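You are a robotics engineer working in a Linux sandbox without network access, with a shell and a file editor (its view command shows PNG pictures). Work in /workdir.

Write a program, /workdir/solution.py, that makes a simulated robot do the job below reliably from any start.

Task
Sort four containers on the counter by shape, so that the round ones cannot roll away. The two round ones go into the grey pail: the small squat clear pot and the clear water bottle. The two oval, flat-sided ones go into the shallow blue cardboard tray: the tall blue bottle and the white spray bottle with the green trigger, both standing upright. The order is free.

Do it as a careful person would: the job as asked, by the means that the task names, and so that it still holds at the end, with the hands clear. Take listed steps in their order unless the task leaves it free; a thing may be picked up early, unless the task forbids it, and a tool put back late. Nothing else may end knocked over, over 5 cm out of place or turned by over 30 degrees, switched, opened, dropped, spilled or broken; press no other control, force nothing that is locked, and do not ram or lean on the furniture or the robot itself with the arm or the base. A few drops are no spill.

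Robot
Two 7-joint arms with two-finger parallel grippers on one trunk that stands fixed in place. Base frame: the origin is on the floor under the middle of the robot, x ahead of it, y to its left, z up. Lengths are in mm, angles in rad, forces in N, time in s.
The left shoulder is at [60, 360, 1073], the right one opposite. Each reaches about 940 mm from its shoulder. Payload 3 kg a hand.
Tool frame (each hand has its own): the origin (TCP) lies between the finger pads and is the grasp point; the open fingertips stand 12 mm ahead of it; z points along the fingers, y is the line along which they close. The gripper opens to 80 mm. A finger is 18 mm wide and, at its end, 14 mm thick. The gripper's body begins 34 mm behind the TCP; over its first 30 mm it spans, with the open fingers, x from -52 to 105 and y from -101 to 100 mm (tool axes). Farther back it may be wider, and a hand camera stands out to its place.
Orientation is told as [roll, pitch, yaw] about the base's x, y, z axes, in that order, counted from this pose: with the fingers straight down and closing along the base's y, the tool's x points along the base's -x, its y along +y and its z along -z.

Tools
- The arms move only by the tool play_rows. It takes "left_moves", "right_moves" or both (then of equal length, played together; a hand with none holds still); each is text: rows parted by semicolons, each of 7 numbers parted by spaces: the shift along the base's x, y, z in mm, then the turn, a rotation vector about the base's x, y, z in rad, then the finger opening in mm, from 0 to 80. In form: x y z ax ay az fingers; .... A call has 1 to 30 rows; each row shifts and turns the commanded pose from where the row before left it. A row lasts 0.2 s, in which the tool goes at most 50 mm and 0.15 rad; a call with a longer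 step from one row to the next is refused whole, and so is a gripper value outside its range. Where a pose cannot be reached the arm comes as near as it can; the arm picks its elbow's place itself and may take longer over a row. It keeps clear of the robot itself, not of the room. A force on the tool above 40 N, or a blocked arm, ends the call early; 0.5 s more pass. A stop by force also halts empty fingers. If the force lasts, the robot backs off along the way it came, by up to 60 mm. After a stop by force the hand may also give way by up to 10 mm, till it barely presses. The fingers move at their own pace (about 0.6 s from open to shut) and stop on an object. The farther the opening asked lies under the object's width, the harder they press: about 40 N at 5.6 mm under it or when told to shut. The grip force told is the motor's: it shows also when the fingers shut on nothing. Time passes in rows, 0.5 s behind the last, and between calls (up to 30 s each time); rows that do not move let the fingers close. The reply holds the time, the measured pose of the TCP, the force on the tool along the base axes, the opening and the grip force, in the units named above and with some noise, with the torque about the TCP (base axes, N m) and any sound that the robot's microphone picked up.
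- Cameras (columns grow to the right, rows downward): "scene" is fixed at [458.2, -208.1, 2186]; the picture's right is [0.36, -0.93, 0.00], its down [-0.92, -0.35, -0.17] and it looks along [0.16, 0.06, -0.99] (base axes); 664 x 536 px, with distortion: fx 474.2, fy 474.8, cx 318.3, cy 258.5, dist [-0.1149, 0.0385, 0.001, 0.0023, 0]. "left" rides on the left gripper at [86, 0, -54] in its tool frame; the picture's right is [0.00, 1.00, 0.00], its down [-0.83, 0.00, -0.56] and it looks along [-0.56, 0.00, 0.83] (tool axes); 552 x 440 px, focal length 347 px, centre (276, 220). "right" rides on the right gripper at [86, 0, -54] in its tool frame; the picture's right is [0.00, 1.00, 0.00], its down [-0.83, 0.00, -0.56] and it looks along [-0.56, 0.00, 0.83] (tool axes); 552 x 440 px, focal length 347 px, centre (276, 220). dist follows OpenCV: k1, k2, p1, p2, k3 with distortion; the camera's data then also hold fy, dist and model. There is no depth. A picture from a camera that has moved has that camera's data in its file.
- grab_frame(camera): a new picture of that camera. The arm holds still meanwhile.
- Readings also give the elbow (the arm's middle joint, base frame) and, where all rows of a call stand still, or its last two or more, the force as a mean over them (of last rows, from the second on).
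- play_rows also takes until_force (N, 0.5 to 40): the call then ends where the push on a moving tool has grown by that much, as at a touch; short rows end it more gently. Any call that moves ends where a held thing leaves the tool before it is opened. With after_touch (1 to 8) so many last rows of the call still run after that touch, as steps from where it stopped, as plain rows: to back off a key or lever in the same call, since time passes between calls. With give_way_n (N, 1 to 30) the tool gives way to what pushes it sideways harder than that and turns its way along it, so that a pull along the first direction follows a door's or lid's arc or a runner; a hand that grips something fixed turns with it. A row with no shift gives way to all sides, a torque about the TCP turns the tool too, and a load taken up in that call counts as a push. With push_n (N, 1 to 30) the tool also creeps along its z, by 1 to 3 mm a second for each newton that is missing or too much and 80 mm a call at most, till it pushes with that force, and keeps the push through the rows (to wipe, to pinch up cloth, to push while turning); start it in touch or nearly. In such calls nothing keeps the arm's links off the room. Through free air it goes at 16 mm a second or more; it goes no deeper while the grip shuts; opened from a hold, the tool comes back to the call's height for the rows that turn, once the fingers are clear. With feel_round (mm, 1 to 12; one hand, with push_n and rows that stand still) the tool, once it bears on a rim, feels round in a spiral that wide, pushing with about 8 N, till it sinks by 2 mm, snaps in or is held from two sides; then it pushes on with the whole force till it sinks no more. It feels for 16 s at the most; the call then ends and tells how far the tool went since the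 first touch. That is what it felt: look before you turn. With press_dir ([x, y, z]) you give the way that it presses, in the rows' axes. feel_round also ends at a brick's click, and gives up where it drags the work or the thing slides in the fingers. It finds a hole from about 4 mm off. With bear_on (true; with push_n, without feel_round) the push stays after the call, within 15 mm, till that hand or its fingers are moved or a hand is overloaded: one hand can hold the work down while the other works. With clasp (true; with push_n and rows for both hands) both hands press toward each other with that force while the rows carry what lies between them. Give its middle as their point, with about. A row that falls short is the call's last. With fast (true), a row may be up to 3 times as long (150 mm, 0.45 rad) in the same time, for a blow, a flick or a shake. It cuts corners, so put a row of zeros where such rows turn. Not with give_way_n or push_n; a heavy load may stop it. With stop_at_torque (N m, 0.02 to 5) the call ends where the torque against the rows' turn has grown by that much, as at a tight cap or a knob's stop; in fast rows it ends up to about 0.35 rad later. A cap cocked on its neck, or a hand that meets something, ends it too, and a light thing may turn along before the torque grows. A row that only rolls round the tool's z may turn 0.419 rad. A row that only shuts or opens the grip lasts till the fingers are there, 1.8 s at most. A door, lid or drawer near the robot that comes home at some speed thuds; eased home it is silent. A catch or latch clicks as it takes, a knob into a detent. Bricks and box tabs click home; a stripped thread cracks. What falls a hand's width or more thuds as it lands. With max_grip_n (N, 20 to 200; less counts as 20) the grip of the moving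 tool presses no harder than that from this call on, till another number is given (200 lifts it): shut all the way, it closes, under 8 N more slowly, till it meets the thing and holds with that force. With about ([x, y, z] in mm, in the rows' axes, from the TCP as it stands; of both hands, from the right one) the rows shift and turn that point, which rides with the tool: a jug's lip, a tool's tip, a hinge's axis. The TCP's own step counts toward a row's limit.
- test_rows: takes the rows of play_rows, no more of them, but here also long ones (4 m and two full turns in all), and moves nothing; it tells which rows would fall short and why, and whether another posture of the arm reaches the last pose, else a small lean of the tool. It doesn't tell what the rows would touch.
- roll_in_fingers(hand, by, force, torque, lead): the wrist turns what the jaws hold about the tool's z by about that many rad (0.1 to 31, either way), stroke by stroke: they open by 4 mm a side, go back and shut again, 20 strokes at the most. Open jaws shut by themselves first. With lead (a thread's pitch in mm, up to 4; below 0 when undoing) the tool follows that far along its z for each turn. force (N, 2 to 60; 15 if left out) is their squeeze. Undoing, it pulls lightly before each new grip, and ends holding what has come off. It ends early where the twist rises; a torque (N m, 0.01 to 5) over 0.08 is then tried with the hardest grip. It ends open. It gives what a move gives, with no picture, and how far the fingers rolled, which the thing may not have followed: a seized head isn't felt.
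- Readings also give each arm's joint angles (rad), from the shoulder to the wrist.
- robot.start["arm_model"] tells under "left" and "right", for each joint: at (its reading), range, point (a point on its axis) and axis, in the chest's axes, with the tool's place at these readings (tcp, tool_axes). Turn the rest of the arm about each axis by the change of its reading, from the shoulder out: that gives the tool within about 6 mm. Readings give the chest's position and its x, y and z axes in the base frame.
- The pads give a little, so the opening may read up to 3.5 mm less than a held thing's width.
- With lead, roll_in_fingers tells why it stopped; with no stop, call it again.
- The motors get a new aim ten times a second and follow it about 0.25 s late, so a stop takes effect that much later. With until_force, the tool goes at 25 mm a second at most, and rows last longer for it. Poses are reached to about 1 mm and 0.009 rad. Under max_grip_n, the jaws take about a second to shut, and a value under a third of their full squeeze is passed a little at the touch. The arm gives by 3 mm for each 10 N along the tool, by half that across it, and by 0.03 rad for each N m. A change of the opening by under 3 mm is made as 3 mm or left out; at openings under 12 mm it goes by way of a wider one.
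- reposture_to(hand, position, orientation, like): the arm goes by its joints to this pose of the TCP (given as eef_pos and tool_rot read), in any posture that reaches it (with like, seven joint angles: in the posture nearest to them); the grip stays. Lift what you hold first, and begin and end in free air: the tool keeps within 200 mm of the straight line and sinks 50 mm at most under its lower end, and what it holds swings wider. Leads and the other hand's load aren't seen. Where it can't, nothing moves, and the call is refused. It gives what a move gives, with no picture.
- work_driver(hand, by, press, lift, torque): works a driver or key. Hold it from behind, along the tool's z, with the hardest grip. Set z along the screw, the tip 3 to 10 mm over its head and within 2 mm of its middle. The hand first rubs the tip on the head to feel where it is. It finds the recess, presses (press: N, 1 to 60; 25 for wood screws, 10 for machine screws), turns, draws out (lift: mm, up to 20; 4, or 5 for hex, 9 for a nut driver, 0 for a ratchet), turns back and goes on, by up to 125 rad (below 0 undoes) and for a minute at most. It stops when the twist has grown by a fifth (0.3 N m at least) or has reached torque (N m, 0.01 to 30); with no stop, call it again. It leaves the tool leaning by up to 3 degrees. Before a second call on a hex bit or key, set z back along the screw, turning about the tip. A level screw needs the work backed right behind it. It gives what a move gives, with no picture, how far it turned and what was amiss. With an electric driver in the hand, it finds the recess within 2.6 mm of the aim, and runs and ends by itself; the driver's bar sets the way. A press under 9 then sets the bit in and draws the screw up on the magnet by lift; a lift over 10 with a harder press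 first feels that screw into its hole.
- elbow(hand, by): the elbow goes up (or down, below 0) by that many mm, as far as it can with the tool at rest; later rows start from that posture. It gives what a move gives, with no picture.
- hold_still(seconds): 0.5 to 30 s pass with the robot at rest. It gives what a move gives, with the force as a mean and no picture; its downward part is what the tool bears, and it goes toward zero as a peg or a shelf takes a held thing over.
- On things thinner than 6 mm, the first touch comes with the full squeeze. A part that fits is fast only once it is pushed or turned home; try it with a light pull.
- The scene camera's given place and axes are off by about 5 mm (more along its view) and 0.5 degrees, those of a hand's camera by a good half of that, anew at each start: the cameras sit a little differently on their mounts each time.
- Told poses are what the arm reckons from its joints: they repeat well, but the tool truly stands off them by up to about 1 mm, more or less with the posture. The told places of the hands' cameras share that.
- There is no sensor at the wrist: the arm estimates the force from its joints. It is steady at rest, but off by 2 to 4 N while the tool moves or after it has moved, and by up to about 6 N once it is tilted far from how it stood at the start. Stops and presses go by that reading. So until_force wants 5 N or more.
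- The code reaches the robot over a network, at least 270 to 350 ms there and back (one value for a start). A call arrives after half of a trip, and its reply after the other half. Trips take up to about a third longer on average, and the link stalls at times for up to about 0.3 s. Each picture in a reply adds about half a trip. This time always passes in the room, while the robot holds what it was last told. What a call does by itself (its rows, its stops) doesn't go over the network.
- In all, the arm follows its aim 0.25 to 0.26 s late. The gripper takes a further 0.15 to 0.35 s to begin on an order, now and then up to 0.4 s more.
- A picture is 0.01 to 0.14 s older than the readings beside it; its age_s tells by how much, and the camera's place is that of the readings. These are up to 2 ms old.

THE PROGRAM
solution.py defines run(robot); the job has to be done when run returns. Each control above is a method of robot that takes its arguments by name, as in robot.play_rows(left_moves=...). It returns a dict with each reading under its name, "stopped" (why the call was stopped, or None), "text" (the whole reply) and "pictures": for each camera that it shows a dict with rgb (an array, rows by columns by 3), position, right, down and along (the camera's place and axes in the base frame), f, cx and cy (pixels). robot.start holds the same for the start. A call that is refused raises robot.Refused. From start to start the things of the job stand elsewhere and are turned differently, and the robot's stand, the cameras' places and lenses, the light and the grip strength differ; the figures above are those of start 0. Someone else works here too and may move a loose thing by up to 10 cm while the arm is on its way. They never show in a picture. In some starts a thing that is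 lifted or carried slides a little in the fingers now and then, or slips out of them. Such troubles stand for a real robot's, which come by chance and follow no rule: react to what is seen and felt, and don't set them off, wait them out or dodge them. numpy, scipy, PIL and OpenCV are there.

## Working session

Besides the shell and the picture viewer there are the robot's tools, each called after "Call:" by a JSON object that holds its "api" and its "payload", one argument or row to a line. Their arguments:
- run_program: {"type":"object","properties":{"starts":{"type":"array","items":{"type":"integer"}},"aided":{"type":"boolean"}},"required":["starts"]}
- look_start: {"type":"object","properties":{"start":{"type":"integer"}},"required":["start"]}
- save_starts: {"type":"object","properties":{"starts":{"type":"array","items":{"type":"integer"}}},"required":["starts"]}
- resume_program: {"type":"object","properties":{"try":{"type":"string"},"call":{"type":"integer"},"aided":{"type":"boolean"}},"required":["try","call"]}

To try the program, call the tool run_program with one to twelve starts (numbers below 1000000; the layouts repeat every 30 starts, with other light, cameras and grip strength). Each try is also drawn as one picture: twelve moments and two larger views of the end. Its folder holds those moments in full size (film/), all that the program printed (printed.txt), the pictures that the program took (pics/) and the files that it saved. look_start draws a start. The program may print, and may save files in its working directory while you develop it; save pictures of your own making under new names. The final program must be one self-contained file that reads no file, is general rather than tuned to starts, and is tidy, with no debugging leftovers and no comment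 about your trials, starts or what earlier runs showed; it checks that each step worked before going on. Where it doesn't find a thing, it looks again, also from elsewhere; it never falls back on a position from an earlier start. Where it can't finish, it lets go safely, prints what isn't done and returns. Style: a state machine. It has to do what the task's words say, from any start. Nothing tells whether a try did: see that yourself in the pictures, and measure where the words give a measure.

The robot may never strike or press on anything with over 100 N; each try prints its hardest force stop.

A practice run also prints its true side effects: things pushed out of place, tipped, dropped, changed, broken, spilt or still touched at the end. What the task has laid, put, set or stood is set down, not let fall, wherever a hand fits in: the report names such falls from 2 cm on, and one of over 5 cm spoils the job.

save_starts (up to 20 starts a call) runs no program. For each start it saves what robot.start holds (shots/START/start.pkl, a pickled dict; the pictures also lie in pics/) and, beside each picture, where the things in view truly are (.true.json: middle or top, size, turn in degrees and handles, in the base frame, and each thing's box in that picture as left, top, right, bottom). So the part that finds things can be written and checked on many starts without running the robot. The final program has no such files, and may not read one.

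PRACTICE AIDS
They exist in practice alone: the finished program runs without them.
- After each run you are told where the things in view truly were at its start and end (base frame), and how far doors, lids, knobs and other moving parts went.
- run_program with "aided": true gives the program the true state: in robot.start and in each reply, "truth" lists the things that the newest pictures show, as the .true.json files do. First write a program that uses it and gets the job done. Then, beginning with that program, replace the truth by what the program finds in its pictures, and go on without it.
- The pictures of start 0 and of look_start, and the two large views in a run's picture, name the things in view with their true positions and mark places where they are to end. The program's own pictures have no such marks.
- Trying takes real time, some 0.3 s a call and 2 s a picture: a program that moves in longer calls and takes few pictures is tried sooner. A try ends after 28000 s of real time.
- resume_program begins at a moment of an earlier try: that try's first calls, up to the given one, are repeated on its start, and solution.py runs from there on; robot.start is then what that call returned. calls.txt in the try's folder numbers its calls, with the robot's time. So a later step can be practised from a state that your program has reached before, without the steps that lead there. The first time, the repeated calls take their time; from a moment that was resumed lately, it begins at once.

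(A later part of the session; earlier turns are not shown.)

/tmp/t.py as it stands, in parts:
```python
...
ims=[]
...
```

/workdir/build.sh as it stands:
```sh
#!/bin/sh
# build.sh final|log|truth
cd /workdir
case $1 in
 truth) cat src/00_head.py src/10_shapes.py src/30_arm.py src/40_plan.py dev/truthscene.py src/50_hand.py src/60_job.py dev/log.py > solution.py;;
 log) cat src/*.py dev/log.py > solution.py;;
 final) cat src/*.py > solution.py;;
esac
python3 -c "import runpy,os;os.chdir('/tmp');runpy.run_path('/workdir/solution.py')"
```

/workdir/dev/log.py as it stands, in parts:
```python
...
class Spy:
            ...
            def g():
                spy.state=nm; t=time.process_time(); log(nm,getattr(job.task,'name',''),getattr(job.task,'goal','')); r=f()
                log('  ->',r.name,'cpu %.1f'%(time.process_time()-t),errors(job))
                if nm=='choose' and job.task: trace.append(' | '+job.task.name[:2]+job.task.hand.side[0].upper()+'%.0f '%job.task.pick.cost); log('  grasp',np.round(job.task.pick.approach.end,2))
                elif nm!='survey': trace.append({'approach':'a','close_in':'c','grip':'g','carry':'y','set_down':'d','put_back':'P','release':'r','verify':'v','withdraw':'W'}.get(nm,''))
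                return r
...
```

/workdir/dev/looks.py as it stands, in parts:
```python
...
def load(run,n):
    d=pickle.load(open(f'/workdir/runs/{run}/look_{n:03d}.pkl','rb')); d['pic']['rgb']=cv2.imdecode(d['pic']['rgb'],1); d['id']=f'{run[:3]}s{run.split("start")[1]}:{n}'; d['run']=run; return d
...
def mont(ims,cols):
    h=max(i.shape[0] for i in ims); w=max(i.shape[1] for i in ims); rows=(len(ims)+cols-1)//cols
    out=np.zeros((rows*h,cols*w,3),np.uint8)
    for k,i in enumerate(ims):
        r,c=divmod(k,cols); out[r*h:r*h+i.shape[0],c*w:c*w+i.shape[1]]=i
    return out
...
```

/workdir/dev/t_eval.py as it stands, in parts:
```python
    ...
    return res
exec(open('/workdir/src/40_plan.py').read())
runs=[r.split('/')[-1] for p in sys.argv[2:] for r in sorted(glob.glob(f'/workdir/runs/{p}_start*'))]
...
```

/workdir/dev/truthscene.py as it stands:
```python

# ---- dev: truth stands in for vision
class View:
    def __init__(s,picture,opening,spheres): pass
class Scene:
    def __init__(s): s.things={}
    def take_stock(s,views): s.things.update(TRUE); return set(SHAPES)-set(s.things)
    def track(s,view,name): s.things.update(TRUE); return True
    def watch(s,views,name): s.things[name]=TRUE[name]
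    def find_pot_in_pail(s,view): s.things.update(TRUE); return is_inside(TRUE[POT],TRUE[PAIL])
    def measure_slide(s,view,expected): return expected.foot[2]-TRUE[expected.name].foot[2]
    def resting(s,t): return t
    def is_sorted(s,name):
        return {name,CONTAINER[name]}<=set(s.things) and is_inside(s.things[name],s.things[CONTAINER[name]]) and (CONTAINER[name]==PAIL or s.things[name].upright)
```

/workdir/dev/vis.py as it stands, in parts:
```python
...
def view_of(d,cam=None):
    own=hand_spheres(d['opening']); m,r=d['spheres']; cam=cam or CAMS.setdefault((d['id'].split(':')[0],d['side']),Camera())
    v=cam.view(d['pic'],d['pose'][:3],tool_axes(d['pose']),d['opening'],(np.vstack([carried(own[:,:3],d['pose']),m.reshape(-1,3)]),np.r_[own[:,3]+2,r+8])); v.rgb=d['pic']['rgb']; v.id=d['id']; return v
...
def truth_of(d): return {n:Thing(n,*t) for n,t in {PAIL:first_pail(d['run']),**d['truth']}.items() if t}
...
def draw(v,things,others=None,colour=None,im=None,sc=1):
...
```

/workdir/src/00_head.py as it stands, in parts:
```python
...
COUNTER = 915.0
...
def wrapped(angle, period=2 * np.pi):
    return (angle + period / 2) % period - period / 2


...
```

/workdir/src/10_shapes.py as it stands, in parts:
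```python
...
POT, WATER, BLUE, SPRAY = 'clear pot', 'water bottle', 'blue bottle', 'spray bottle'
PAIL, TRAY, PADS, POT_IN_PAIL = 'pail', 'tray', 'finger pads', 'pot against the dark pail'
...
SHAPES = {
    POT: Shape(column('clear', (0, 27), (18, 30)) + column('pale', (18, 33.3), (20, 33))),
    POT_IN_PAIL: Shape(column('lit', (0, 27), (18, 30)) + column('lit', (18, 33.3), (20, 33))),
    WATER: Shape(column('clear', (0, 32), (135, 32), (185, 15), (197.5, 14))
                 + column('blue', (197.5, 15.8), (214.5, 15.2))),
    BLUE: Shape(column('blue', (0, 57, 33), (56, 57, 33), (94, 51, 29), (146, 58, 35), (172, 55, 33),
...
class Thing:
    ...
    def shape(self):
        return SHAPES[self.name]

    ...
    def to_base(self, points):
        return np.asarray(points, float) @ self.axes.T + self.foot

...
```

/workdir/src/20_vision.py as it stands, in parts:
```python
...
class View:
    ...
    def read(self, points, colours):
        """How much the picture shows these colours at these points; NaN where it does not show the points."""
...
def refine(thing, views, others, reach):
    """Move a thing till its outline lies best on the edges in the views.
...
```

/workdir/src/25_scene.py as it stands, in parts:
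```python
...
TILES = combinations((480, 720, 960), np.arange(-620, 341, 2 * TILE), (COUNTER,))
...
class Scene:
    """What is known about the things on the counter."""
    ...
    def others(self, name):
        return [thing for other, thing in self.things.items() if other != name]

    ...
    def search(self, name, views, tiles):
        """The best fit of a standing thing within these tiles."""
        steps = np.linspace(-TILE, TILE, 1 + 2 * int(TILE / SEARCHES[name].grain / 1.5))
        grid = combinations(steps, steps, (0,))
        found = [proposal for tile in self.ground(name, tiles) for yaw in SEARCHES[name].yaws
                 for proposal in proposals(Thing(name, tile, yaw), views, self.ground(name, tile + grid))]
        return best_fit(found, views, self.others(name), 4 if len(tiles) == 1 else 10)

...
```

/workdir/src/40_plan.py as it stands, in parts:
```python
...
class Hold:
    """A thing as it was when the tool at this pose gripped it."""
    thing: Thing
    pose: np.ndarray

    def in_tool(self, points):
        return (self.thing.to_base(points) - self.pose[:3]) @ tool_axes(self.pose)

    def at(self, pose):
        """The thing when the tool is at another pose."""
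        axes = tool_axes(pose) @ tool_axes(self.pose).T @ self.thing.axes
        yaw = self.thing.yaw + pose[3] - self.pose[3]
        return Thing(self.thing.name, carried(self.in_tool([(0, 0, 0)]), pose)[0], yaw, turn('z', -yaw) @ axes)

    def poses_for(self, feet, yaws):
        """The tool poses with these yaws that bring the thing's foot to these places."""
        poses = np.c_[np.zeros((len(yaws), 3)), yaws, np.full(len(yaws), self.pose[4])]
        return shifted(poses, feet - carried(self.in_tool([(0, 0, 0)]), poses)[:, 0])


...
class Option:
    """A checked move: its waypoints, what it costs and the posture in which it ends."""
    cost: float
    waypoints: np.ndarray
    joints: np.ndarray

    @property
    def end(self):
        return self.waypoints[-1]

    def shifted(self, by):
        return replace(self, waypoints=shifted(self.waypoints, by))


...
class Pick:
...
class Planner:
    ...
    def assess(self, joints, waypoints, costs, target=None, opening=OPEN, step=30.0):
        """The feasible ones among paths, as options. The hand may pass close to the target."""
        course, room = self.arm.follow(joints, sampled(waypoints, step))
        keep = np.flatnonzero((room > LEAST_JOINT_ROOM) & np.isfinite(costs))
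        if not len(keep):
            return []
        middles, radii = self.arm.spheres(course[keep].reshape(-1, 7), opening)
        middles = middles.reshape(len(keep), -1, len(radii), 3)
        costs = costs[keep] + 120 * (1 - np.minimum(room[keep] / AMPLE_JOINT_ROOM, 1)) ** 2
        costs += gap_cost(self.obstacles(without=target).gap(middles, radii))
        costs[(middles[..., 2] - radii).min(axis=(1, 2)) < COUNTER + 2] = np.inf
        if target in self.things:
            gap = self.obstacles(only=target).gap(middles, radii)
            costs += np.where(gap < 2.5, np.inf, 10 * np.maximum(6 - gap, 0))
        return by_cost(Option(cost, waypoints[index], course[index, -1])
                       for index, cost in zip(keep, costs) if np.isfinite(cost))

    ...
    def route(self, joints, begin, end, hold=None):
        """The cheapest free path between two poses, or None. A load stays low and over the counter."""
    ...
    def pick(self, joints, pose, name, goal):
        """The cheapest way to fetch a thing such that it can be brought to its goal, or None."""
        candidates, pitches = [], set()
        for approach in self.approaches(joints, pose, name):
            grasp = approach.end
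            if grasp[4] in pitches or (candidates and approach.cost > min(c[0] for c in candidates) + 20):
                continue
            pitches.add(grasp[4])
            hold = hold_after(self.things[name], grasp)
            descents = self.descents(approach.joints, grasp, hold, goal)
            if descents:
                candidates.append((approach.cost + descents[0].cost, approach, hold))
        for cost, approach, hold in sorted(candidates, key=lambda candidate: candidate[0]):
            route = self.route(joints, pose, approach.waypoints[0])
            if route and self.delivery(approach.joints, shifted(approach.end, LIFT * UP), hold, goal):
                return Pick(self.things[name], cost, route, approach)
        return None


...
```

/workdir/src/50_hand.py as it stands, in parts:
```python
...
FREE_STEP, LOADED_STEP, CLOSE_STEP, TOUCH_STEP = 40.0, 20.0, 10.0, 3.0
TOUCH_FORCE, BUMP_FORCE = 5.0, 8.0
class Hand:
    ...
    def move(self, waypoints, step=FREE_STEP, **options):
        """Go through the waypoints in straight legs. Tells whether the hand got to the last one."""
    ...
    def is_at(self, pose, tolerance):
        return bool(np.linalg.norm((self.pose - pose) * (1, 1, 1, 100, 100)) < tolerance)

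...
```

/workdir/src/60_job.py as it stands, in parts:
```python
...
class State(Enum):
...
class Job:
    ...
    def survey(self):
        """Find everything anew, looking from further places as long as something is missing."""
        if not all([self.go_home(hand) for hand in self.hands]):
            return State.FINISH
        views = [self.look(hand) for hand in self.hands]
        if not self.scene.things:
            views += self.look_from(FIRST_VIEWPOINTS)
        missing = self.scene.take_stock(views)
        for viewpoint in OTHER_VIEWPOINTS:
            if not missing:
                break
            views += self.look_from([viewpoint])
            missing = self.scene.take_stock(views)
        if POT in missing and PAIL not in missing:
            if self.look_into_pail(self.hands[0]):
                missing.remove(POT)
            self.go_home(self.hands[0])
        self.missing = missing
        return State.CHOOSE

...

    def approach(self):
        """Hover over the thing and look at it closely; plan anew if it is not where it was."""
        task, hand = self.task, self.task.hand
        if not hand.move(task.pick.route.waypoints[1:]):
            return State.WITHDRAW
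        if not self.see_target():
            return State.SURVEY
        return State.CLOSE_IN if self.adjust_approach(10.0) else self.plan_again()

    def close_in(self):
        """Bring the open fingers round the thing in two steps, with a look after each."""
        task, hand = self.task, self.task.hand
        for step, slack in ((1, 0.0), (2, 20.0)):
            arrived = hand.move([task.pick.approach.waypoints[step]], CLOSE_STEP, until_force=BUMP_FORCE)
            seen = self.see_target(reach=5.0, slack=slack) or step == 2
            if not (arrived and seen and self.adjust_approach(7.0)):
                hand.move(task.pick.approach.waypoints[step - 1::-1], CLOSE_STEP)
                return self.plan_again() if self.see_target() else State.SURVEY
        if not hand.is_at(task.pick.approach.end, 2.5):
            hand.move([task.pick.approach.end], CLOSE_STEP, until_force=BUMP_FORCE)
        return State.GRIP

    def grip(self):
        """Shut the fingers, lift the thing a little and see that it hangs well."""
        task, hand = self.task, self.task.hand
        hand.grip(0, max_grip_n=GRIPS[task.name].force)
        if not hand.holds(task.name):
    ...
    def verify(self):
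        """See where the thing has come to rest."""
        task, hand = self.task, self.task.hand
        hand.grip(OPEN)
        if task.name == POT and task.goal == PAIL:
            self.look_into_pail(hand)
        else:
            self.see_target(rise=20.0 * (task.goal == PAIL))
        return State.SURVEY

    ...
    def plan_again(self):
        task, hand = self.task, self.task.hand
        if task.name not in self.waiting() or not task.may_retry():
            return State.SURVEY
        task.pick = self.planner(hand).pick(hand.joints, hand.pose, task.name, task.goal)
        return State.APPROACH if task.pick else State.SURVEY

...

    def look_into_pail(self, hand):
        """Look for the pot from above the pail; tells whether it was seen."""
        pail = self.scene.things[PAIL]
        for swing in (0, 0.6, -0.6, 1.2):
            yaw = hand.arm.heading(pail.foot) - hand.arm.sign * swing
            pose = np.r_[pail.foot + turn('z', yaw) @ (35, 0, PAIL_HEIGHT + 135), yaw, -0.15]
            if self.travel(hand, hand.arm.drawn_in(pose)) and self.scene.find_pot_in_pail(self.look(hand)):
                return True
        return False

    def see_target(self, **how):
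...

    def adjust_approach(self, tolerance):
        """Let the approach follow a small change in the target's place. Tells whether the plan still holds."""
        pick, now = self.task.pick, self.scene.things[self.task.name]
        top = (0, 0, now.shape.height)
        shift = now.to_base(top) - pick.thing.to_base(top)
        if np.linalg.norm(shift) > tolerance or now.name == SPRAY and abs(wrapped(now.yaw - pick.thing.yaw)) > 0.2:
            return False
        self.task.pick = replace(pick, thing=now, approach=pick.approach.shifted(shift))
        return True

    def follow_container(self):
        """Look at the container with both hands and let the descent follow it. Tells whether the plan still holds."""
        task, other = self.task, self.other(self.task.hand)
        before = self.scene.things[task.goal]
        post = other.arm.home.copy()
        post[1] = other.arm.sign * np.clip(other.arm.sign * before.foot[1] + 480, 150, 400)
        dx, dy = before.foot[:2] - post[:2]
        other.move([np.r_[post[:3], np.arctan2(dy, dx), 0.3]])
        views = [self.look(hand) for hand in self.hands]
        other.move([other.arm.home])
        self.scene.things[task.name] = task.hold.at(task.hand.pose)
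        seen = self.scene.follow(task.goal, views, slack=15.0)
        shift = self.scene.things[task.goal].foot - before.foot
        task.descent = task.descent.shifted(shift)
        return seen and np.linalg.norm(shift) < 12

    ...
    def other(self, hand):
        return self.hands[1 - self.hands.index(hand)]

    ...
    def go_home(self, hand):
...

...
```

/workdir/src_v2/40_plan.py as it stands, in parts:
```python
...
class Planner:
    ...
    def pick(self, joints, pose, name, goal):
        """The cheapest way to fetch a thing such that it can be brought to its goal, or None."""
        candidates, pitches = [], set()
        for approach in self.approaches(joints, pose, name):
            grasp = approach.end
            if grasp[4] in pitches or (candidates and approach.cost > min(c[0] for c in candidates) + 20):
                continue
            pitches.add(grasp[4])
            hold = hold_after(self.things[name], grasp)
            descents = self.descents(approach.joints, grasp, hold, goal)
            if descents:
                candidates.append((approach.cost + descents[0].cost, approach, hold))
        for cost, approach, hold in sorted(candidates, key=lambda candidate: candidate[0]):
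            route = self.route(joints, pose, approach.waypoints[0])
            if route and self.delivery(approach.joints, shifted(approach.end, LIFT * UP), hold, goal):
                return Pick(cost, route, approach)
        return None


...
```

View /workdir/view/m1.png

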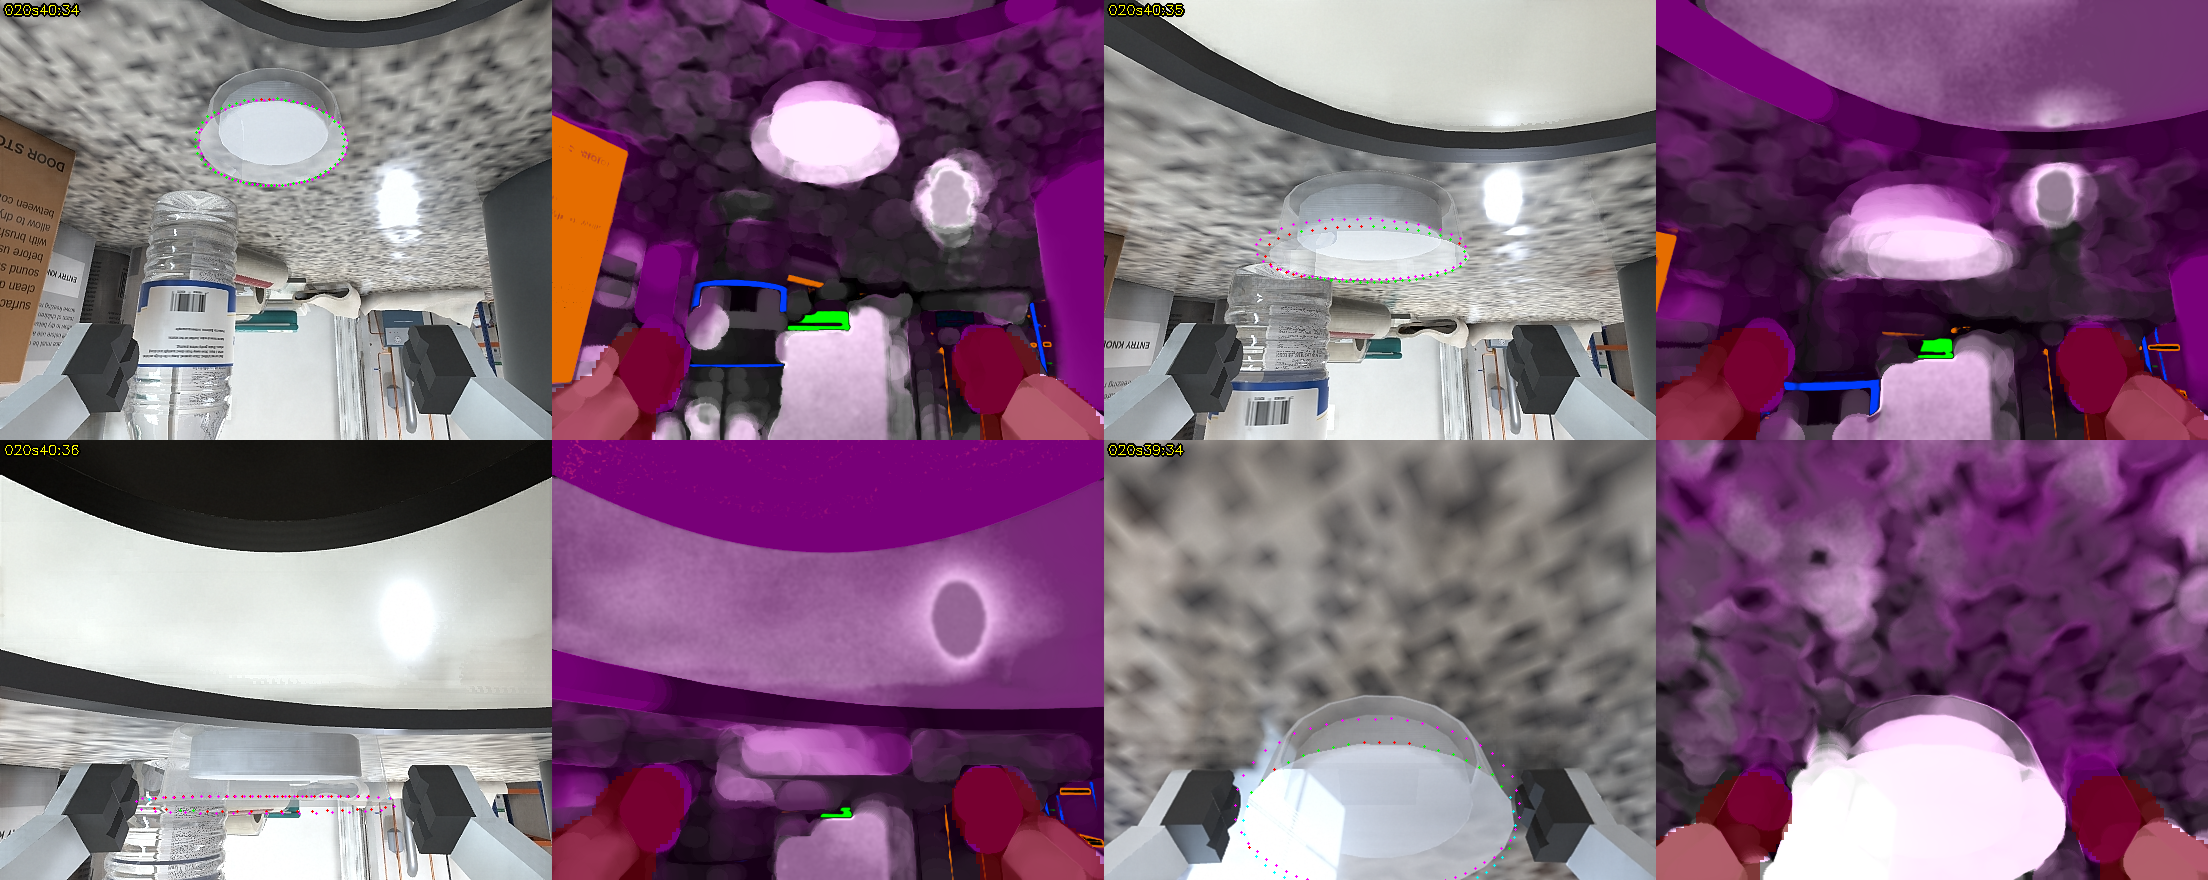

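```bash
cd /workdir; export OMP_NUM_THREADS=1 OPENBLAS_NUM_THREADS=1; python3 - <<'E'
p='src/60_job.py'; s=open(p).read()
old=s[s.index('    def approach(self):'):s.index('        if not hand.is_at(task.pick.approach.end')]
new='''    def approach(self):
        """Hover over the thing and look at it closely; plan anew if it is not about where it was."""
        task, hand = self.task, self.task.hand
        before = self.scene.things[task.name]
        if not hand.move(task.pick.route.waypoints[1:]):
            return State.WITHDRAW
        if not self.see_target():
            return State.SURVEY
        now, top = self.scene.things[task.name], (0, 0, before.shape.height)
        shift = now.to_base(top) - before.to_base(top)
        if np.linalg.norm(shift) > 10 or task.name == SPRAY and abs(wrapped(now.yaw - before.yaw)) > 0.2:
            return self.plan_again()
        task.pick = replace(task.pick, approach=task.pick.approach.shifted(shift))
        return State.CLOSE_IN

    def close_in(self):
        """Bring the open fingers round the thing in two steps, and see after each that it has not been moved."""
        task, hand = self.task, self.task.hand
        target, waypoints = self.scene.things[task.name], task.pick.approach.waypoints
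        for step in (1, 2):
            arrived = hand.move([waypoints[step]], CLOSE_STEP, until_force=BUMP_FORCE)
            seen = self.see_target(reach=5.0, slack=18.0) or step == 2
            if not (arrived and seen and self.scene.things[task.name] is target):
                hand.move(waypoints[step - 1::-1], CLOSE_STEP)
                return self.plan_again() if self.see_target() else State.SURVEY
'''
s=s.replace(old,new)
old=s[s.index('    def adjust_approach'):s.index('    def follow_container')]
s=s.replace(old,'')
old=s[s.index('    def look_into_pail'):s.index('        for swing in')]
s=s.replace(old,'''    def look_into_pail(self):
        """Look for the pot from above the pail, with the nearer hand; tells whether it was seen."""
        pail = self.scene.things[PAIL]
        hand = min(self.hands, key=lambda hand: np.linalg.norm(pail.foot - hand.arm.shoulder))
        self.go_home(self.other(hand))
''')
s=s.replace("self.look_into_pail(hand)","self.look_into_pail()")
s=s.replace('''            if self.look_into_pail(self.hands[0]):
                missing.remove(POT)
            self.go_home(self.hands[0])
''','''            if self.look_into_pail():
                missing.remove(POT)
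            for hand in self.hands:
                self.go_home(hand)
''')
open(p,'w').write(s)
p='src/40_plan.py'; s=open(p).read()
s=s.replace('''    thing: Thing
    cost: float
    route''','''    cost: float
    route''').replace("Pick(self.things[name], cost","Pick(cost")
s=s.replace("(middles[..., 2] - radii).min(axis=(1, 2)) < COUNTER + 2]","(middles[..., 2] - 1.3 * radii).min(axis=(1, 2)) < COUNTER + 1]")
open(p,'w').write(s)
E
cat > dev/t_first.py <<'E'
exec(open('/workdir/dev/vis.py').read().split('if __name__')[0])
np.set_printoptions(precision=0,suppress=True,linewidth=200); ims=[]
for a in sys.argv[1:]:
    run,k,sel=a.split(':'); name=[n for n in SHAPES if n[:2]==k][0]
    D=[load(run,int(n)) for n in sel.split(',')]; V=[view_of(d) for d in D]; T=truth_of(D[-1]); S=Scene(); S.things=dict(T)
    f=S.search(name,V,TILES); g=refine(T[name],V,S.others(name),(5,5,0,5)); print(a,'true',T[name].foot,round(T[name].yaw,2),'%.2f %.0f'%(g.match,g.score),'found',f.thing.foot,round(f.thing.yaw,2),'%.2f %.0f'%(f.match,f.score))
    for v in V:
        im=draw(v,[T[name]],list(T.values())); draw(v,[f.thing],list(T.values()),(255,0,255),im); ims.append(im)
cv2.imwrite('/workdir/view/m1.png',mont(ims,4))
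E
python3 dev/t_first.py 019_start1:sp:0,1,2,3
```

```text
019_start1:sp:0,1,2,3 true [ 814. -336.  915.] 0.12 0.46 274 found [ 815. -338.  915.] 0.11 0.45 253
```

View /workdir/view/m1.png

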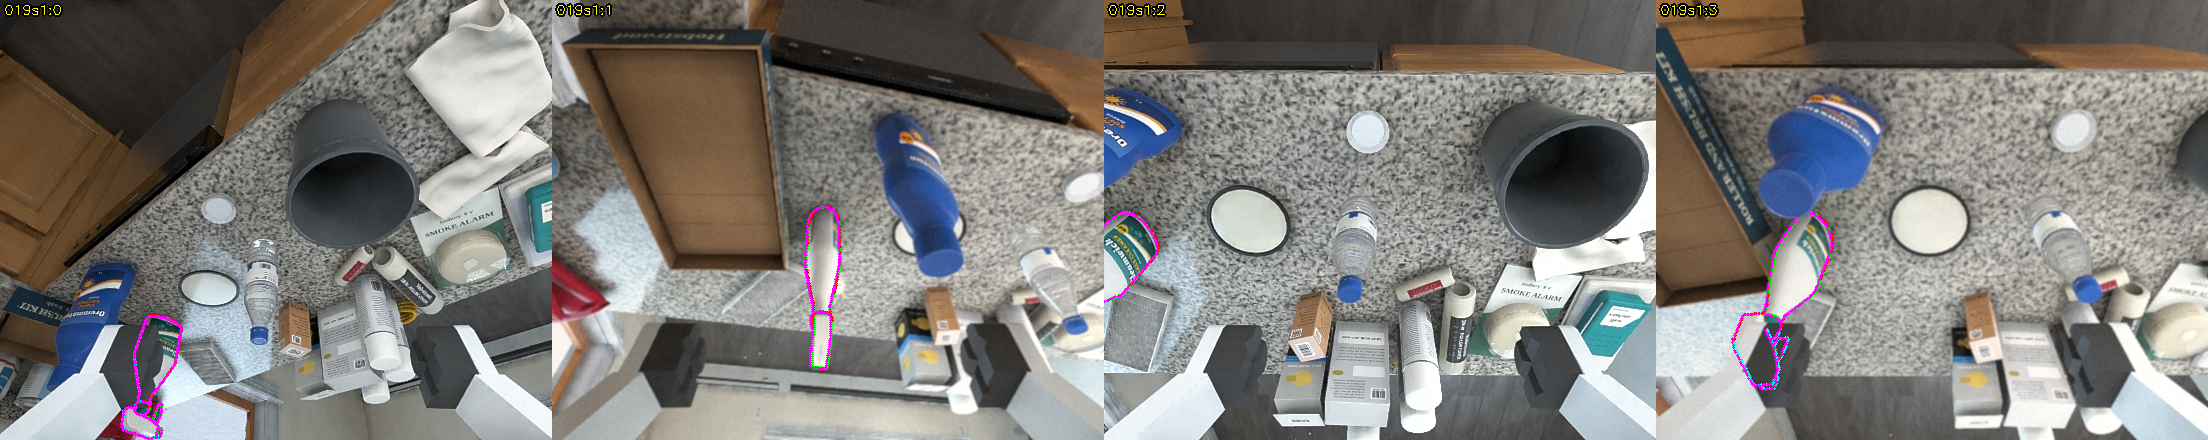

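```bash
cd /workdir; ./build.sh log
```

```text
(no output)
```

Call:
{"api": "run_program", "payload": {
  "starts": [46,47,48,49,60,61,62,63,64,65,66,67],
  "aided": true
}}

```text
start 46: the program ran to its end; ended at 601 s after 231 calls; force stops 0; side effects: none; picture: runs/021_start46/film.png
truly, at the start (base frame, mm): spray bottle middle [824.0, -354.0, 1050.0], turned -17.0 degrees; painting set box top [705.0, -600.0, 918.0], turned -169.0 degrees; fabric softener middle [618.0, -266.0, 1046.0], turned -112.0 degrees; touch-up pot middle [593.0, -75.0, 925.0], turned 138.0 degrees; pail grey top [696.0, 92.0, 919.0], turned -177.0 degrees; water bottle middle [898.0, 35.0, 1021.0], turned -15.0 degrees; lid middle [618.0, -266.0, 1163.0], turned -112.0 degrees; spray bottle trigger middle [788.0, -344.0, 1140.0], turned to -0.0 degrees (shut 0.0, open 20.0)
truly, at the end (base frame, mm): spray bottle middle [576.0, -617.0, 1087.0], turned -12.0 degrees; painting set box top [705.0, -600.0, 918.0], turned -169.0 degrees; fabric softener middle [761.0, -594.0, 1083.0], turned -112.0 degrees; touch-up pot middle [593.0, -75.0, 925.0], turned 138.0 degrees; water bottle middle [695.0, 91.0, 1025.0], turned -16.0 degrees; spray bottle trigger middle [540.0, -610.0, 1177.0], turned to -0.0 degrees (shut 0.0, open 20.0); lid middle [761.0, -594.0, 1200.0], turned -112.0 degrees
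truly, parts that move: spray bottle trigger turns from 0 (shut) to 20 (open) degrees: -0 at the start, -0 to -0 on the way, -0 at the end
Not done: the clear pot is not in its place in the pail; it could not be brought there.
 | blR27 acgyydrv | spR17 acgydrv | clL19 a | clL19 a | clL19 a | clL19 a | clL19 a | waL50 acgydrv []
{'cl': ([-103.0, -167.0, 10.0], 0), 'wa': ([-1.0, -1.0, 110.0], 0)}

start 47: the program ran to its end; ended at 245 s after 120 calls; force stops 0; side effects: none; picture: runs/021_start47/film.png
truly, at the start (base frame, mm): spray bottle middle [635.0, -354.0, 1050.0], turned 51.0 degrees; painting set box top [655.0, -600.0, 918.0], turned -169.0 degrees; fabric softener middle [513.0, -249.0, 1046.0], turned -78.0 degrees; touch-up pot middle [518.0, -79.0, 925.0], turned -112.0 degrees; water bottle middle [863.0, 28.0, 1021.0], turned -126.0 degrees; lid middle [513.0, -249.0, 1163.0], turned -78.0 degrees; spray bottle trigger middle [613.0, -383.0, 1140.0], turned to -0.0 degrees (shut 0.0, open 20.0); cardboard insert middle [655.0, -600.0, 935.0], turned -169.0 degrees; painting set box middle [655.0, -600.0, 949.0], turned -169.0 degrees
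truly, at the end (base frame, mm): spray bottle middle [531.0, -622.0, 1087.0], turned 47.0 degrees; painting set box top [655.0, -600.0, 918.0], turned -169.0 degrees; fabric softener middle [734.0, -582.0, 1083.0], turned -82.0 degrees; touch-up pot middle [661.0, 123.0, 929.0], turned -114.0 degrees; water bottle middle [609.0, 161.0, 1025.0], turned -136.0 degrees; spray bottle trigger middle [506.0, -649.0, 1177.0], turned to -0.0 degrees (shut 0.0, open 20.0); lid middle [609.0, 161.0, 1129.0], turned -136.0 degrees; lid middle [733.0, -582.0, 1200.0], turned -82.0 degrees
truly, parts that move: spray bottle trigger turns from 0 (shut) to 20 (open) degrees: -0 at the start, -0 to -0 on the way, -0 at the end; dishwasher rinse button slides from 0 (shut) to 3 (open) mm: -0 at the start, -0 to -0 on the way, -0 at the end; dishwasher start button slides from 0 (shut) to 3 (open) mm: -0 at the start, -0 to -0 on the way, -0 at the end; peninsula top drawer slides from 0 (shut) to 400 (open) mm: 0 at the start, 0 to 0 on the way, 0 at the end
Done: the pot and the water bottle are in the pail, the two oval bottles stand in the tray.
 | blR12 acgydrv | spR6 acgydrv | clL14 acgydrv | waL30 acgydrv []
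{'cl': ([26.0, -21.0, 14.0], 0), 'wa': ([-26.0, 17.0, 110.0], 0)}

start 48: the program ran to its end; ended at 297 s after 138 calls; force stops 0; side effects: none; picture: runs/021_start48/film.png
truly, at the start (base frame, mm): spray bottle middle [890.0, -165.0, 1050.0], turned 99.0 degrees; painting set box top [655.0, -550.0, 918.0], turned -169.0 degrees; fabric softener middle [529.0, -153.0, 1046.0], turned 71.0 degrees; touch-up pot middle [524.0, 113.0, 925.0], turned -120.0 degrees; water bottle middle [784.0, 71.0, 1021.0], turned -19.0 degrees; lid middle [529.0, -153.0, 1163.0], turned 71.0 degrees; lid middle [784.0, 71.0, 1125.0], turned -19.0 degrees; spray bottle trigger middle [896.0, -201.0, 1140.0], turned to -0.0 degrees (shut 0.0, open 20.0); paint pail middle [680.0, 276.0, 998.0], turned -162.0 degrees
truly, at the end (base frame, mm): spray bottle middle [548.0, -563.0, 1087.0], turned 156.0 degrees; painting set box top [655.0, -550.0, 918.0], turned -169.0 degrees; fabric softener middle [746.0, -527.0, 1083.0], turned 74.0 degrees; touch-up pot middle [710.0, 265.0, 949.0], turned -69.0 degrees; water bottle middle [648.0, 273.0, 1025.0], turned -3.0 degrees; lid middle [648.0, 273.0, 1129.0], turned -3.0 degrees; lid middle [746.0, -527.0, 1200.0], turned 74.0 degrees
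truly, parts that move: spray bottle trigger turns from 0 (shut) to 20 (open) degrees: -0 at the start, -0 to -0 on the way, -0 at the end; peninsula top drawer slides from 0 (shut) to 400 (open) mm: 0 at the start, 0 to 0 on the way, 0 at the end
Done: the pot and the water bottle are in the pail, the two oval bottles stand in the tray.
 | blR10 acgydrv | spR136 acgPrv | spR73 acgydrv | clL14 acgydrv | waL18 acgydrv []
{'cl': ([30.0, -11.0, 34.0], 79), 'wa': ([-32.0, -3.0, 110.0], 0)}

start 49: the program ran to its end; ended at 270 s after 128 calls; force stops 0; side effects: none; picture: runs/021_start49/film.png
truly, at the start (base frame, mm): spray bottle middle [627.0, -195.0, 1050.0], turned -167.0 degrees; painting set box top [705.0, -600.0, 918.0], turned -169.0 degrees; fabric softener middle [698.0, -312.0, 1046.0], turned -159.0 degrees; touch-up pot middle [739.0, -35.0, 925.0], turned -85.0 degrees; pail grey top [629.0, 148.0, 919.0], turned 14.0 degrees; water bottle middle [863.0, 6.0, 1021.0], turned -151.0 degrees; lid middle [698.0, -312.0, 1163.0], turned -159.0 degrees; spray bottle trigger middle [663.0, -186.0, 1140.0], turned to -0.0 degrees (shut 0.0, open 20.0); paint pail middle [629.0, 148.0, 998.0], turned 14.0 degrees; lid middle [863.0, 6.0, 1125.0], turned -151.0 degrees; cardboard insert middle [705.0, -600.0, 935.0], turned -169.0 degrees; painting set box middle [705.0, -600.0, 949.0], turned -169.0 degrees
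truly, at the end (base frame, mm): spray bottle middle [802.0, -576.0, 1087.0], turned -177.0 degrees; painting set box top [705.0, -600.0, 918.0], turned -169.0 degrees; fabric softener middle [588.0, -616.0, 1083.0], turned -152.0 degrees; touch-up pot middle [649.0, 174.0, 929.0], turned -83.0 degrees; pail grey top [629.0, 148.0, 919.0], turned 14.0 degrees; water bottle middle [610.0, 122.0, 1025.0], turned -146.0 degrees; lid middle [588.0, -616.0, 1200.0], turned -152.0 degrees; lid middle [610.0, 121.0, 1129.0], turned -146.0 degrees
truly, parts that move: spray bottle trigger turns from 0 (shut) to 20 (open) degrees: -0 at the start, -0 to -0 on the way, -0 at the end; dishwasher rinse button slides from 0 (shut) to 3 (open) mm: -0 at the start, -0 to -0 on the way, -0 at the end; peninsula top drawer slides from 0 (shut) to 400 (open) mm: 0 at the start, 0 to 0 on the way, 0 at the end
Done: the pot and the water bottle are in the pail, the two oval bottles stand in the tray.
 | spR20 acgydrv | blR2 acgydrv | clL39 acacgydrv | waL33 acgydrv []
{'cl': ([20.0, 26.0, 14.0], 0), 'wa': ([-19.0, -26.0, 110.0], 0)}

start 60: the program ran to its end; ended at 266 s after 123 calls; force stops 0; side effects: none; picture: runs/021_start60/film.png
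truly, at the start (base frame, mm): spray bottle middle [948.0, -264.0, 1050.0], turned 59.0 degrees; painting set box top [705.0, -600.0, 918.0], turned -169.0 degrees; fabric softener middle [777.0, -322.0, 1046.0], turned -163.0 degrees; touch-up pot middle [618.0, -39.0, 925.0], turned -170.0 degrees; water bottle middle [771.0, -20.0, 1021.0], turned 99.0 degrees; lid middle [771.0, -20.0, 1125.0], turned 99.0 degrees; lid middle [777.0, -322.0, 1163.0], turned -163.0 degrees; paint pail middle [715.0, 210.0, 998.0], turned -12.0 degrees
truly, at the end (base frame, mm): spray bottle middle [579.0, -618.0, 1087.0], turned 18.0 degrees; painting set box top [705.0, -600.0, 918.0], turned -169.0 degrees; fabric softener middle [779.0, -577.0, 1083.0], turned -171.0 degrees; touch-up pot middle [740.0, 208.0, 950.0], turned -127.0 degrees; water bottle middle [678.0, 219.0, 1025.0], turned 105.0 degrees; lid middle [678.0, 219.0, 1129.0], turned 105.0 degrees; lid middle [779.0, -577.0, 1200.0], turned -171.0 degrees
truly, parts that move: spray bottle trigger turns from 0 (shut) to 20 (open) degrees: -0 at the start, -0 to -0 on the way, -0 at the end; dishwasher rinse button slides from 0 (shut) to 3 (open) mm: -0 at the start, -0 to -0 on the way, -0 at the end; peninsula top drawer slides from 0 (shut) to 400 (open) mm: 0 at the start, 0 to 0 on the way, 0 at the end; dishwasher start button slides from 0 (shut) to 3 (open) mm: -0 at the start, -0 to -0 on the way, -0 at the end
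Done: the pot and the water bottle are in the pail, the two oval bottles stand in the tray.
 | blR22 acgydrv | spR152 acgydrv | clL15 acgydrv | waL15 acgydrv []
{'cl': ([29.0, -3.0, 35.0], 79), 'wa': ([-33.0, 8.0, 110.0], 0)}

start 61: the program ran to its end; ended at 235 s after 120 calls; force stops 0; side effects: none; picture: runs/021_start61/film.png
truly, at the start (base frame, mm): spray bottle middle [817.0, -336.0, 1050.0], turned -173.0 degrees; painting set box top [705.0, -550.0, 918.0], turned -169.0 degrees; fabric softener middle [594.0, -245.0, 1046.0], turned -120.0 degrees; touch-up pot middle [613.0, 97.0, 925.0], turned -64.0 degrees; pail grey top [638.0, 346.0, 919.0], turned 134.0 degrees; water bottle middle [759.0, 78.0, 1021.0], turned 96.0 degrees; lid middle [594.0, -245.0, 1163.0], turned -120.0 degrees; lid middle [759.0, 78.0, 1125.0], turned 96.0 degrees; paint pail middle [638.0, 346.0, 998.0], turned 134.0 degrees
truly, at the end (base frame, mm): spray bottle middle [782.0, -531.0, 1087.0], turned -173.0 degrees; painting set box top [705.0, -550.0, 918.0], turned -169.0 degrees; fabric softener middle [582.0, -569.0, 1083.0], turned -119.0 degrees; touch-up pot middle [611.0, 348.0, 929.0], turned -69.0 degrees; pail grey top [642.0, 346.0, 919.0], turned 135.0 degrees; water bottle middle [674.0, 337.0, 1025.0], turned 100.0 degrees; lid middle [582.0, -569.0, 1200.0], turned -119.0 degrees; lid middle [674.0, 337.0, 1129.0], turned 100.0 degrees
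truly, parts that move: spray bottle trigger turns from 0 (shut) to 20 (open) degrees: -0 at the start, -0 to -0 on the way, -0 at the end; peninsula top drawer slides from 0 (shut) to 400 (open) mm: 0 at the start, 0 to 0 on the way, 0 at the end
Done: the pot and the water bottle are in the pail, the two oval bottles stand in the tray.
 | spR15 acgydrv | blR1 acgydrv | clL14 acgydrv | waL12 acgydrv []
{'cl': ([-31.0, 2.0, 14.0], 0), 'wa': ([32.0, -9.0, 110.0], 0)}

start 62: the program ran to its end; ended at 255 s after 124 calls; force stops 0; side effects: none; picture: runs/021_start62/film.png
truly, at the start (base frame, mm): spray bottle middle [929.0, -276.0, 1050.0], turned -160.0 degrees; painting set box top [655.0, -600.0, 918.0], turned -169.0 degrees; fabric softener middle [541.0, -334.0, 1046.0], turned -87.0 degrees; touch-up pot middle [668.0, 49.0, 925.0], turned -11.0 degrees; pail grey top [571.0, 297.0, 919.0], turned 141.0 degrees; water bottle middle [550.0, 12.0, 1021.0], turned -153.0 degrees; lid middle [541.0, -334.0, 1163.0], turned -87.0 degrees; lid middle [550.0, 12.0, 1125.0], turned -153.0 degrees
truly, at the end (base frame, mm): spray bottle middle [537.0, -616.0, 1087.0], turned -163.0 degrees; painting set box top [655.0, -600.0, 918.0], turned -169.0 degrees; fabric softener middle [731.0, -575.0, 1083.0], turned -80.0 degrees; touch-up pot middle [584.0, 281.0, 929.0], turned -8.0 degrees; pail grey top [571.0, 297.0, 919.0], turned 141.0 degrees; water bottle middle [583.0, 282.0, 1045.0], turned -158.0 degrees; lid middle [583.0, 282.0, 1148.0], turned -158.0 degrees; spray bottle trigger middle [572.0, -606.0, 1177.0], turned to -0.0 degrees (shut 0.0, open 20.0); lid middle [731.0, -575.0, 1200.0], turned -80.0 degrees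; paint pail middle [571.0, 297.0, 998.0], turned 141.0 degrees
truly, parts that move: spray bottle trigger turns from 0 (shut) to 20 (open) degrees: -0 at the start, -0 to -0 on the way, -0 at the end; peninsula top drawer slides from 0 (shut) to 400 (open) mm: 0 at the start, 0 to 0 on the way, 0 at the end
Done: the pot and the water bottle are in the pail, the two oval bottles stand in the tray.
 | blR12 acgydrv | spR39 acgydrv | clL88 acacgydrv | waL2 acgydrv []
{'cl': ([13.0, -16.0, 14.0], 0), 'wa': ([12.0, -15.0, 130.0], 0)}

start 63: the program ran to its end; ended at 267 s after 133 calls; force stops 0; side effects: none; picture: runs/021_start63/film.png
truly, at the start (base frame, mm): spray bottle middle [872.0, -372.0, 1050.0], turned -5.0 degrees; painting set box top [755.0, -600.0, 918.0], turned -169.0 degrees; fabric softener middle [718.0, -384.0, 1046.0], turned -11.0 degrees; touch-up pot middle [693.0, -168.0, 925.0], turned -88.0 degrees; pail grey top [764.0, 185.0, 919.0], turned 61.0 degrees; water bottle middle [710.0, 11.0, 1021.0], turned -23.0 degrees; lid middle [718.0, -384.0, 1163.0], turned -11.0 degrees; lid middle [710.0, 11.0, 1125.0], turned -23.0 degrees; spray bottle trigger middle [836.0, -369.0, 1140.0], turned to -0.0 degrees (shut 0.0, open 20.0)
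truly, at the end (base frame, mm): spray bottle middle [632.0, -615.0, 1087.0], turned -10.0 degrees; painting set box top [755.0, -600.0, 918.0], turned -169.0 degrees; fabric softener middle [851.0, -575.0, 1083.0], turned -11.0 degrees; touch-up pot middle [779.0, 165.0, 950.0], turned -124.0 degrees; pail grey top [764.0, 185.0, 919.0], turned 61.0 degrees; water bottle middle [740.0, 206.0, 1025.0], turned -36.0 degrees; spray bottle trigger middle [596.0, -608.0, 1177.0], turned to -0.0 degrees (shut 0.0, open 20.0); lid middle [740.0, 206.0, 1129.0], turned -36.0 degrees
truly, parts that move: spray bottle trigger turns from 0 (shut) to 20 (open) degrees: -0 at the start, -0 to -0 on the way, -0 at the end; dishwasher rinse button slides from 0 (shut) to 3 (open) mm: -0 at the start, -0 to -0 on the way, -0 at the end; dishwasher start button slides from 0 (shut) to 3 (open) mm: -0 at the start, -0 to -0 on the way, -0 at the end; dishwasher cancel button slides from 0 (shut) to 3 (open) mm: -0 at the start, -0 to -0 on the way, -0 at the end; peninsula top drawer slides from 0 (shut) to 400 (open) mm: 0 at the start, 0 to 0 on the way, 0 at the end
Done: the pot and the water bottle are in the pail, the two oval bottles stand in the tray.
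 | blR41 acgW | blR41 acgydrv | spR26 acgydrv | clL41 acgydrv | waL19 acgydrv ['t48 grip and): the held thing left the tool; the comma']
{'cl': ([15.0, -20.0, 35.0], 79), 'wa': ([-24.0, 21.0, 110.0], 0)}

start 64: the program ran to its end; ended at 246 s after 119 calls; force stops 0; side effects: none; picture: runs/021_start64/film.png
truly, at the start (base frame, mm): spray bottle middle [893.0, -235.0, 1050.0], turned -173.0 degrees; painting set box top [655.0, -650.0, 918.0], turned -169.0 degrees; fabric softener middle [570.0, -257.0, 1046.0], turned -121.0 degrees; touch-up pot middle [576.0, -32.0, 925.0], turned 164.0 degrees; pail grey top [595.0, 249.0, 919.0], turned 8.0 degrees; water bottle middle [755.0, -77.0, 1021.0], turned 96.0 degrees; lid middle [570.0, -257.0, 1163.0], turned -121.0 degrees; lid middle [755.0, -77.0, 1125.0], turned 96.0 degrees
truly, at the end (base frame, mm): spray bottle middle [535.0, -666.0, 1087.0], turned -167.0 degrees; painting set box top [655.0, -650.0, 918.0], turned -169.0 degrees; fabric softener middle [727.0, -628.0, 1083.0], turned -127.0 degrees; touch-up pot middle [626.0, 229.0, 948.0], turned -172.0 degrees; pail grey top [589.0, 253.0, 919.0], turned 7.0 degrees; water bottle middle [570.0, 274.0, 1025.0], turned 79.0 degrees; lid middle [570.0, 274.0, 1129.0], turned 79.0 degrees; lid middle [727.0, -627.0, 1200.0], turned -127.0 degrees
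truly, parts that move: spray bottle trigger turns from 0 (shut) to 20 (open) degrees: -0 at the start, -0 to -0 on the way, -0 at the end; peninsula top drawer slides from 0 (shut) to 400 (open) mm: 0 at the start, 0 to 0 on the way, 0 at the end; dishwasher rinse button slides from 0 (shut) to 3 (open) mm: -0 at the start, -0 to -0 on the way, -0 at the end; wall anchor case lid turns from 0 (shut) to 120 (open) degrees: -0 at the start, -0 to -0 on the way, -0 at the end
Done: the pot and the water bottle are in the pail, the two oval bottles stand in the tray.
 | blR18 acgydrv | spR20 acgydrv | clL14 acgydrv | waL25 acgydrv []
{'cl': ([37.0, -24.0, 33.0], 55), 'wa': ([-19.0, 21.0, 110.0], 0)}

start 65: the program ran to its end; ended at 230 s after 118 calls; force stops 0; side effects: none; picture: runs/021_start65/film.png
truly, at the start (base frame, mm): spray bottle middle [823.0, -436.0, 1050.0], turned -171.0 degrees; painting set box top [705.0, -650.0, 918.0], turned -169.0 degrees; fabric softener middle [582.0, -340.0, 1046.0], turned 85.0 degrees; touch-up pot middle [571.0, 85.0, 925.0], turned 148.0 degrees; pail grey top [728.0, 130.0, 919.0], turned 99.0 degrees; water bottle middle [613.0, -36.0, 1021.0], turned 66.0 degrees; lid middle [582.0, -340.0, 1163.0], turned 85.0 degrees; lid middle [613.0, -36.0, 1125.0], turned 66.0 degrees; paint pail middle [728.0, 130.0, 998.0], turned 99.0 degrees
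truly, at the end (base frame, mm): spray bottle middle [785.0, -633.0, 1087.0], turned 179.0 degrees; painting set box top [705.0, -650.0, 918.0], turned -169.0 degrees; fabric softener middle [585.0, -666.0, 1083.0], turned 90.0 degrees; touch-up pot middle [758.0, 116.0, 929.0], turned 140.0 degrees; pail grey top [728.0, 130.0, 919.0], turned 99.0 degrees; water bottle middle [697.0, 140.0, 1025.0], turned 70.0 degrees; lid middle [585.0, -666.0, 1200.0], turned 90.0 degrees; lid middle [697.0, 140.0, 1129.0], turned 70.0 degrees
truly, parts that move: spray bottle trigger turns from 0 (shut) to 20 (open) degrees: -0 at the start, -0 to -0 on the way, -0 at the end; dishwasher start button slides from 0 (shut) to 3 (open) mm: -0 at the start, -0 to -0 on the way, -0 at the end; dishwasher rinse button slides from 0 (shut) to 3 (open) mm: -0 at the start, -0 to -0 on the way, -0 at the end; dishwasher cancel button slides from 0 (shut) to 3 (open) mm: -0 at the start, -0 to -0 on the way, -0 at the end; peninsula top drawer slides from 0 (shut) to 400 (open) mm: 0 at the start, 0 to 0 on the way, 0 at the end
Done: the pot and the water bottle are in the pail, the two oval bottles stand in the tray.
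 | spR23 acgydrv | blR2 acgydrv | clL36 acgydrv | waL15 acgydrv []
{'cl': ([30.0, -14.0, 14.0], 0), 'wa': ([-31.0, 10.0, 110.0], 0)}

start 66: the program ran to its end; ended at 318 s after 145 calls; force stops 0; side effects: none; picture: runs/021_start66/film.png
truly, at the start (base frame, mm): spray bottle middle [788.0, -355.0, 1050.0], turned -94.0 degrees; painting set box top [705.0, -600.0, 918.0], turned -169.0 degrees; fabric softener middle [664.0, -364.0, 1046.0], turned 163.0 degrees; touch-up pot middle [562.0, -91.0, 925.0], turned 103.0 degrees; pail grey top [709.0, 167.0, 919.0], turned -98.0 degrees; water bottle middle [870.0, 37.0, 1021.0], turned -154.0 degrees; lid middle [664.0, -364.0, 1163.0], turned 163.0 degrees; spray bottle trigger middle [791.0, -318.0, 1140.0], turned to -0.0 degrees (shut 0.0, open 20.0); paint pail middle [709.0, 167.0, 998.0], turned -98.0 degrees; lid middle [870.0, 37.0, 1125.0], turned -154.0 degrees
truly, at the end (base frame, mm): spray bottle middle [591.0, -613.0, 1087.0], turned -102.0 degrees; painting set box top [705.0, -600.0, 918.0], turned -169.0 degrees; fabric softener middle [765.0, -583.0, 1083.0], turned 160.0 degrees; touch-up pot middle [730.0, 149.0, 929.0], turned 99.0 degrees; water bottle middle [684.0, 194.0, 1025.0], turned -163.0 degrees; spray bottle trigger middle [598.0, -577.0, 1177.0], turned to -0.0 degrees (shut 0.0, open 20.0); lid middle [684.0, 194.0, 1129.0], turned -163.0 degrees; lid middle [765.0, -583.0, 1200.0], turned 160.0 degrees
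truly, parts that move: spray bottle trigger turns from 0 (shut) to 20 (open) degrees: -0 at the start, -0 to -0 on the way, -0 at the end; dishwasher rinse button slides from 0 (shut) to 3 (open) mm: -0 at the start, -0 to -0 on the way, -0 at the end; dishwasher start button slides from 0 (shut) to 3 (open) mm: -0 at the start, -0 to -0 on the way, -0 at the end; dishwasher cancel button slides from 0 (shut) to 3 (open) mm: -0 at the start, -0 to -0 on the way, -0 at the end; peninsula top drawer slides from 0 (shut) to 400 (open) mm: 0 at the start, 0 to 0 on the way, 0 at the end
Done: the pot and the water bottle are in the pail, the two oval bottles stand in the tray.
 | blR28 acgPrv | blR28 acgydrv | spR50 acgydrv | clL14 ac | clL13 acgydrv | waL45 acgydrv []
{'cl': ([24.0, -20.0, 14.0], 0), 'wa': ([-22.0, 25.0, 110.0], 0)}

start 67: the program ran to its end; ended at 260 s after 123 calls; force stops 0; side effects: none; picture: runs/021_start67/film.png
truly, at the start (base frame, mm): spray bottle middle [895.0, -220.0, 1050.0], turned 155.0 degrees; painting set box top [555.0, -550.0, 918.0], turned -169.0 degrees; fabric softener middle [691.0, -278.0, 1046.0], turned -3.0 degrees; touch-up pot middle [479.0, 1.0, 925.0], turned 70.0 degrees; pail grey top [499.0, 315.0, 919.0], turned 129.0 degrees; water bottle middle [782.0, 86.0, 1021.0], turned 31.0 degrees; lid middle [691.0, -278.0, 1163.0], turned -3.0 degrees; lid middle [782.0, 86.0, 1125.0], turned 31.0 degrees; paint pail middle [499.0, 315.0, 998.0], turned 129.0 degrees
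truly, at the end (base frame, mm): spray bottle middle [462.0, -560.0, 1087.0], turned -176.0 degrees; painting set box top [555.0, -550.0, 918.0], turned -169.0 degrees; fabric softener middle [658.0, -521.0, 1083.0], turned 2.0 degrees; touch-up pot middle [508.0, 283.0, 929.0], turned 74.0 degrees; pail grey top [499.0, 315.0, 919.0], turned 129.0 degrees; water bottle middle [499.0, 348.0, 1025.0], turned 38.0 degrees; lid middle [499.0, 348.0, 1129.0], turned 38.0 degrees; spray bottle trigger middle [499.0, -558.0, 1177.0], turned to -0.0 degrees (shut 0.0, open 20.0); lid middle [658.0, -521.0, 1200.0], turned 2.0 degrees; paint pail middle [499.0, 315.0, 998.0], turned 129.0 degrees
truly, parts that move: spray bottle trigger turns from 0 (shut) to 20 (open) degrees: -0 at the start, -0 to -0 on the way, -0 at the end; wall anchor case lid turns from 0 (shut) to 120 (open) degrees: -0 at the start, -0 to -0 on the way, -0 at the end
Done: the pot and the water bottle are in the pail, the two oval bottles stand in the tray.
 | blR6 acgydrv | spR53 acgydrv | clL14 acgydrv | waL24 acgydrv []
{'cl': ([9.0, -32.0, 14.0], 0), 'wa': ([0.0, 33.0, 110.0], 0)}
```

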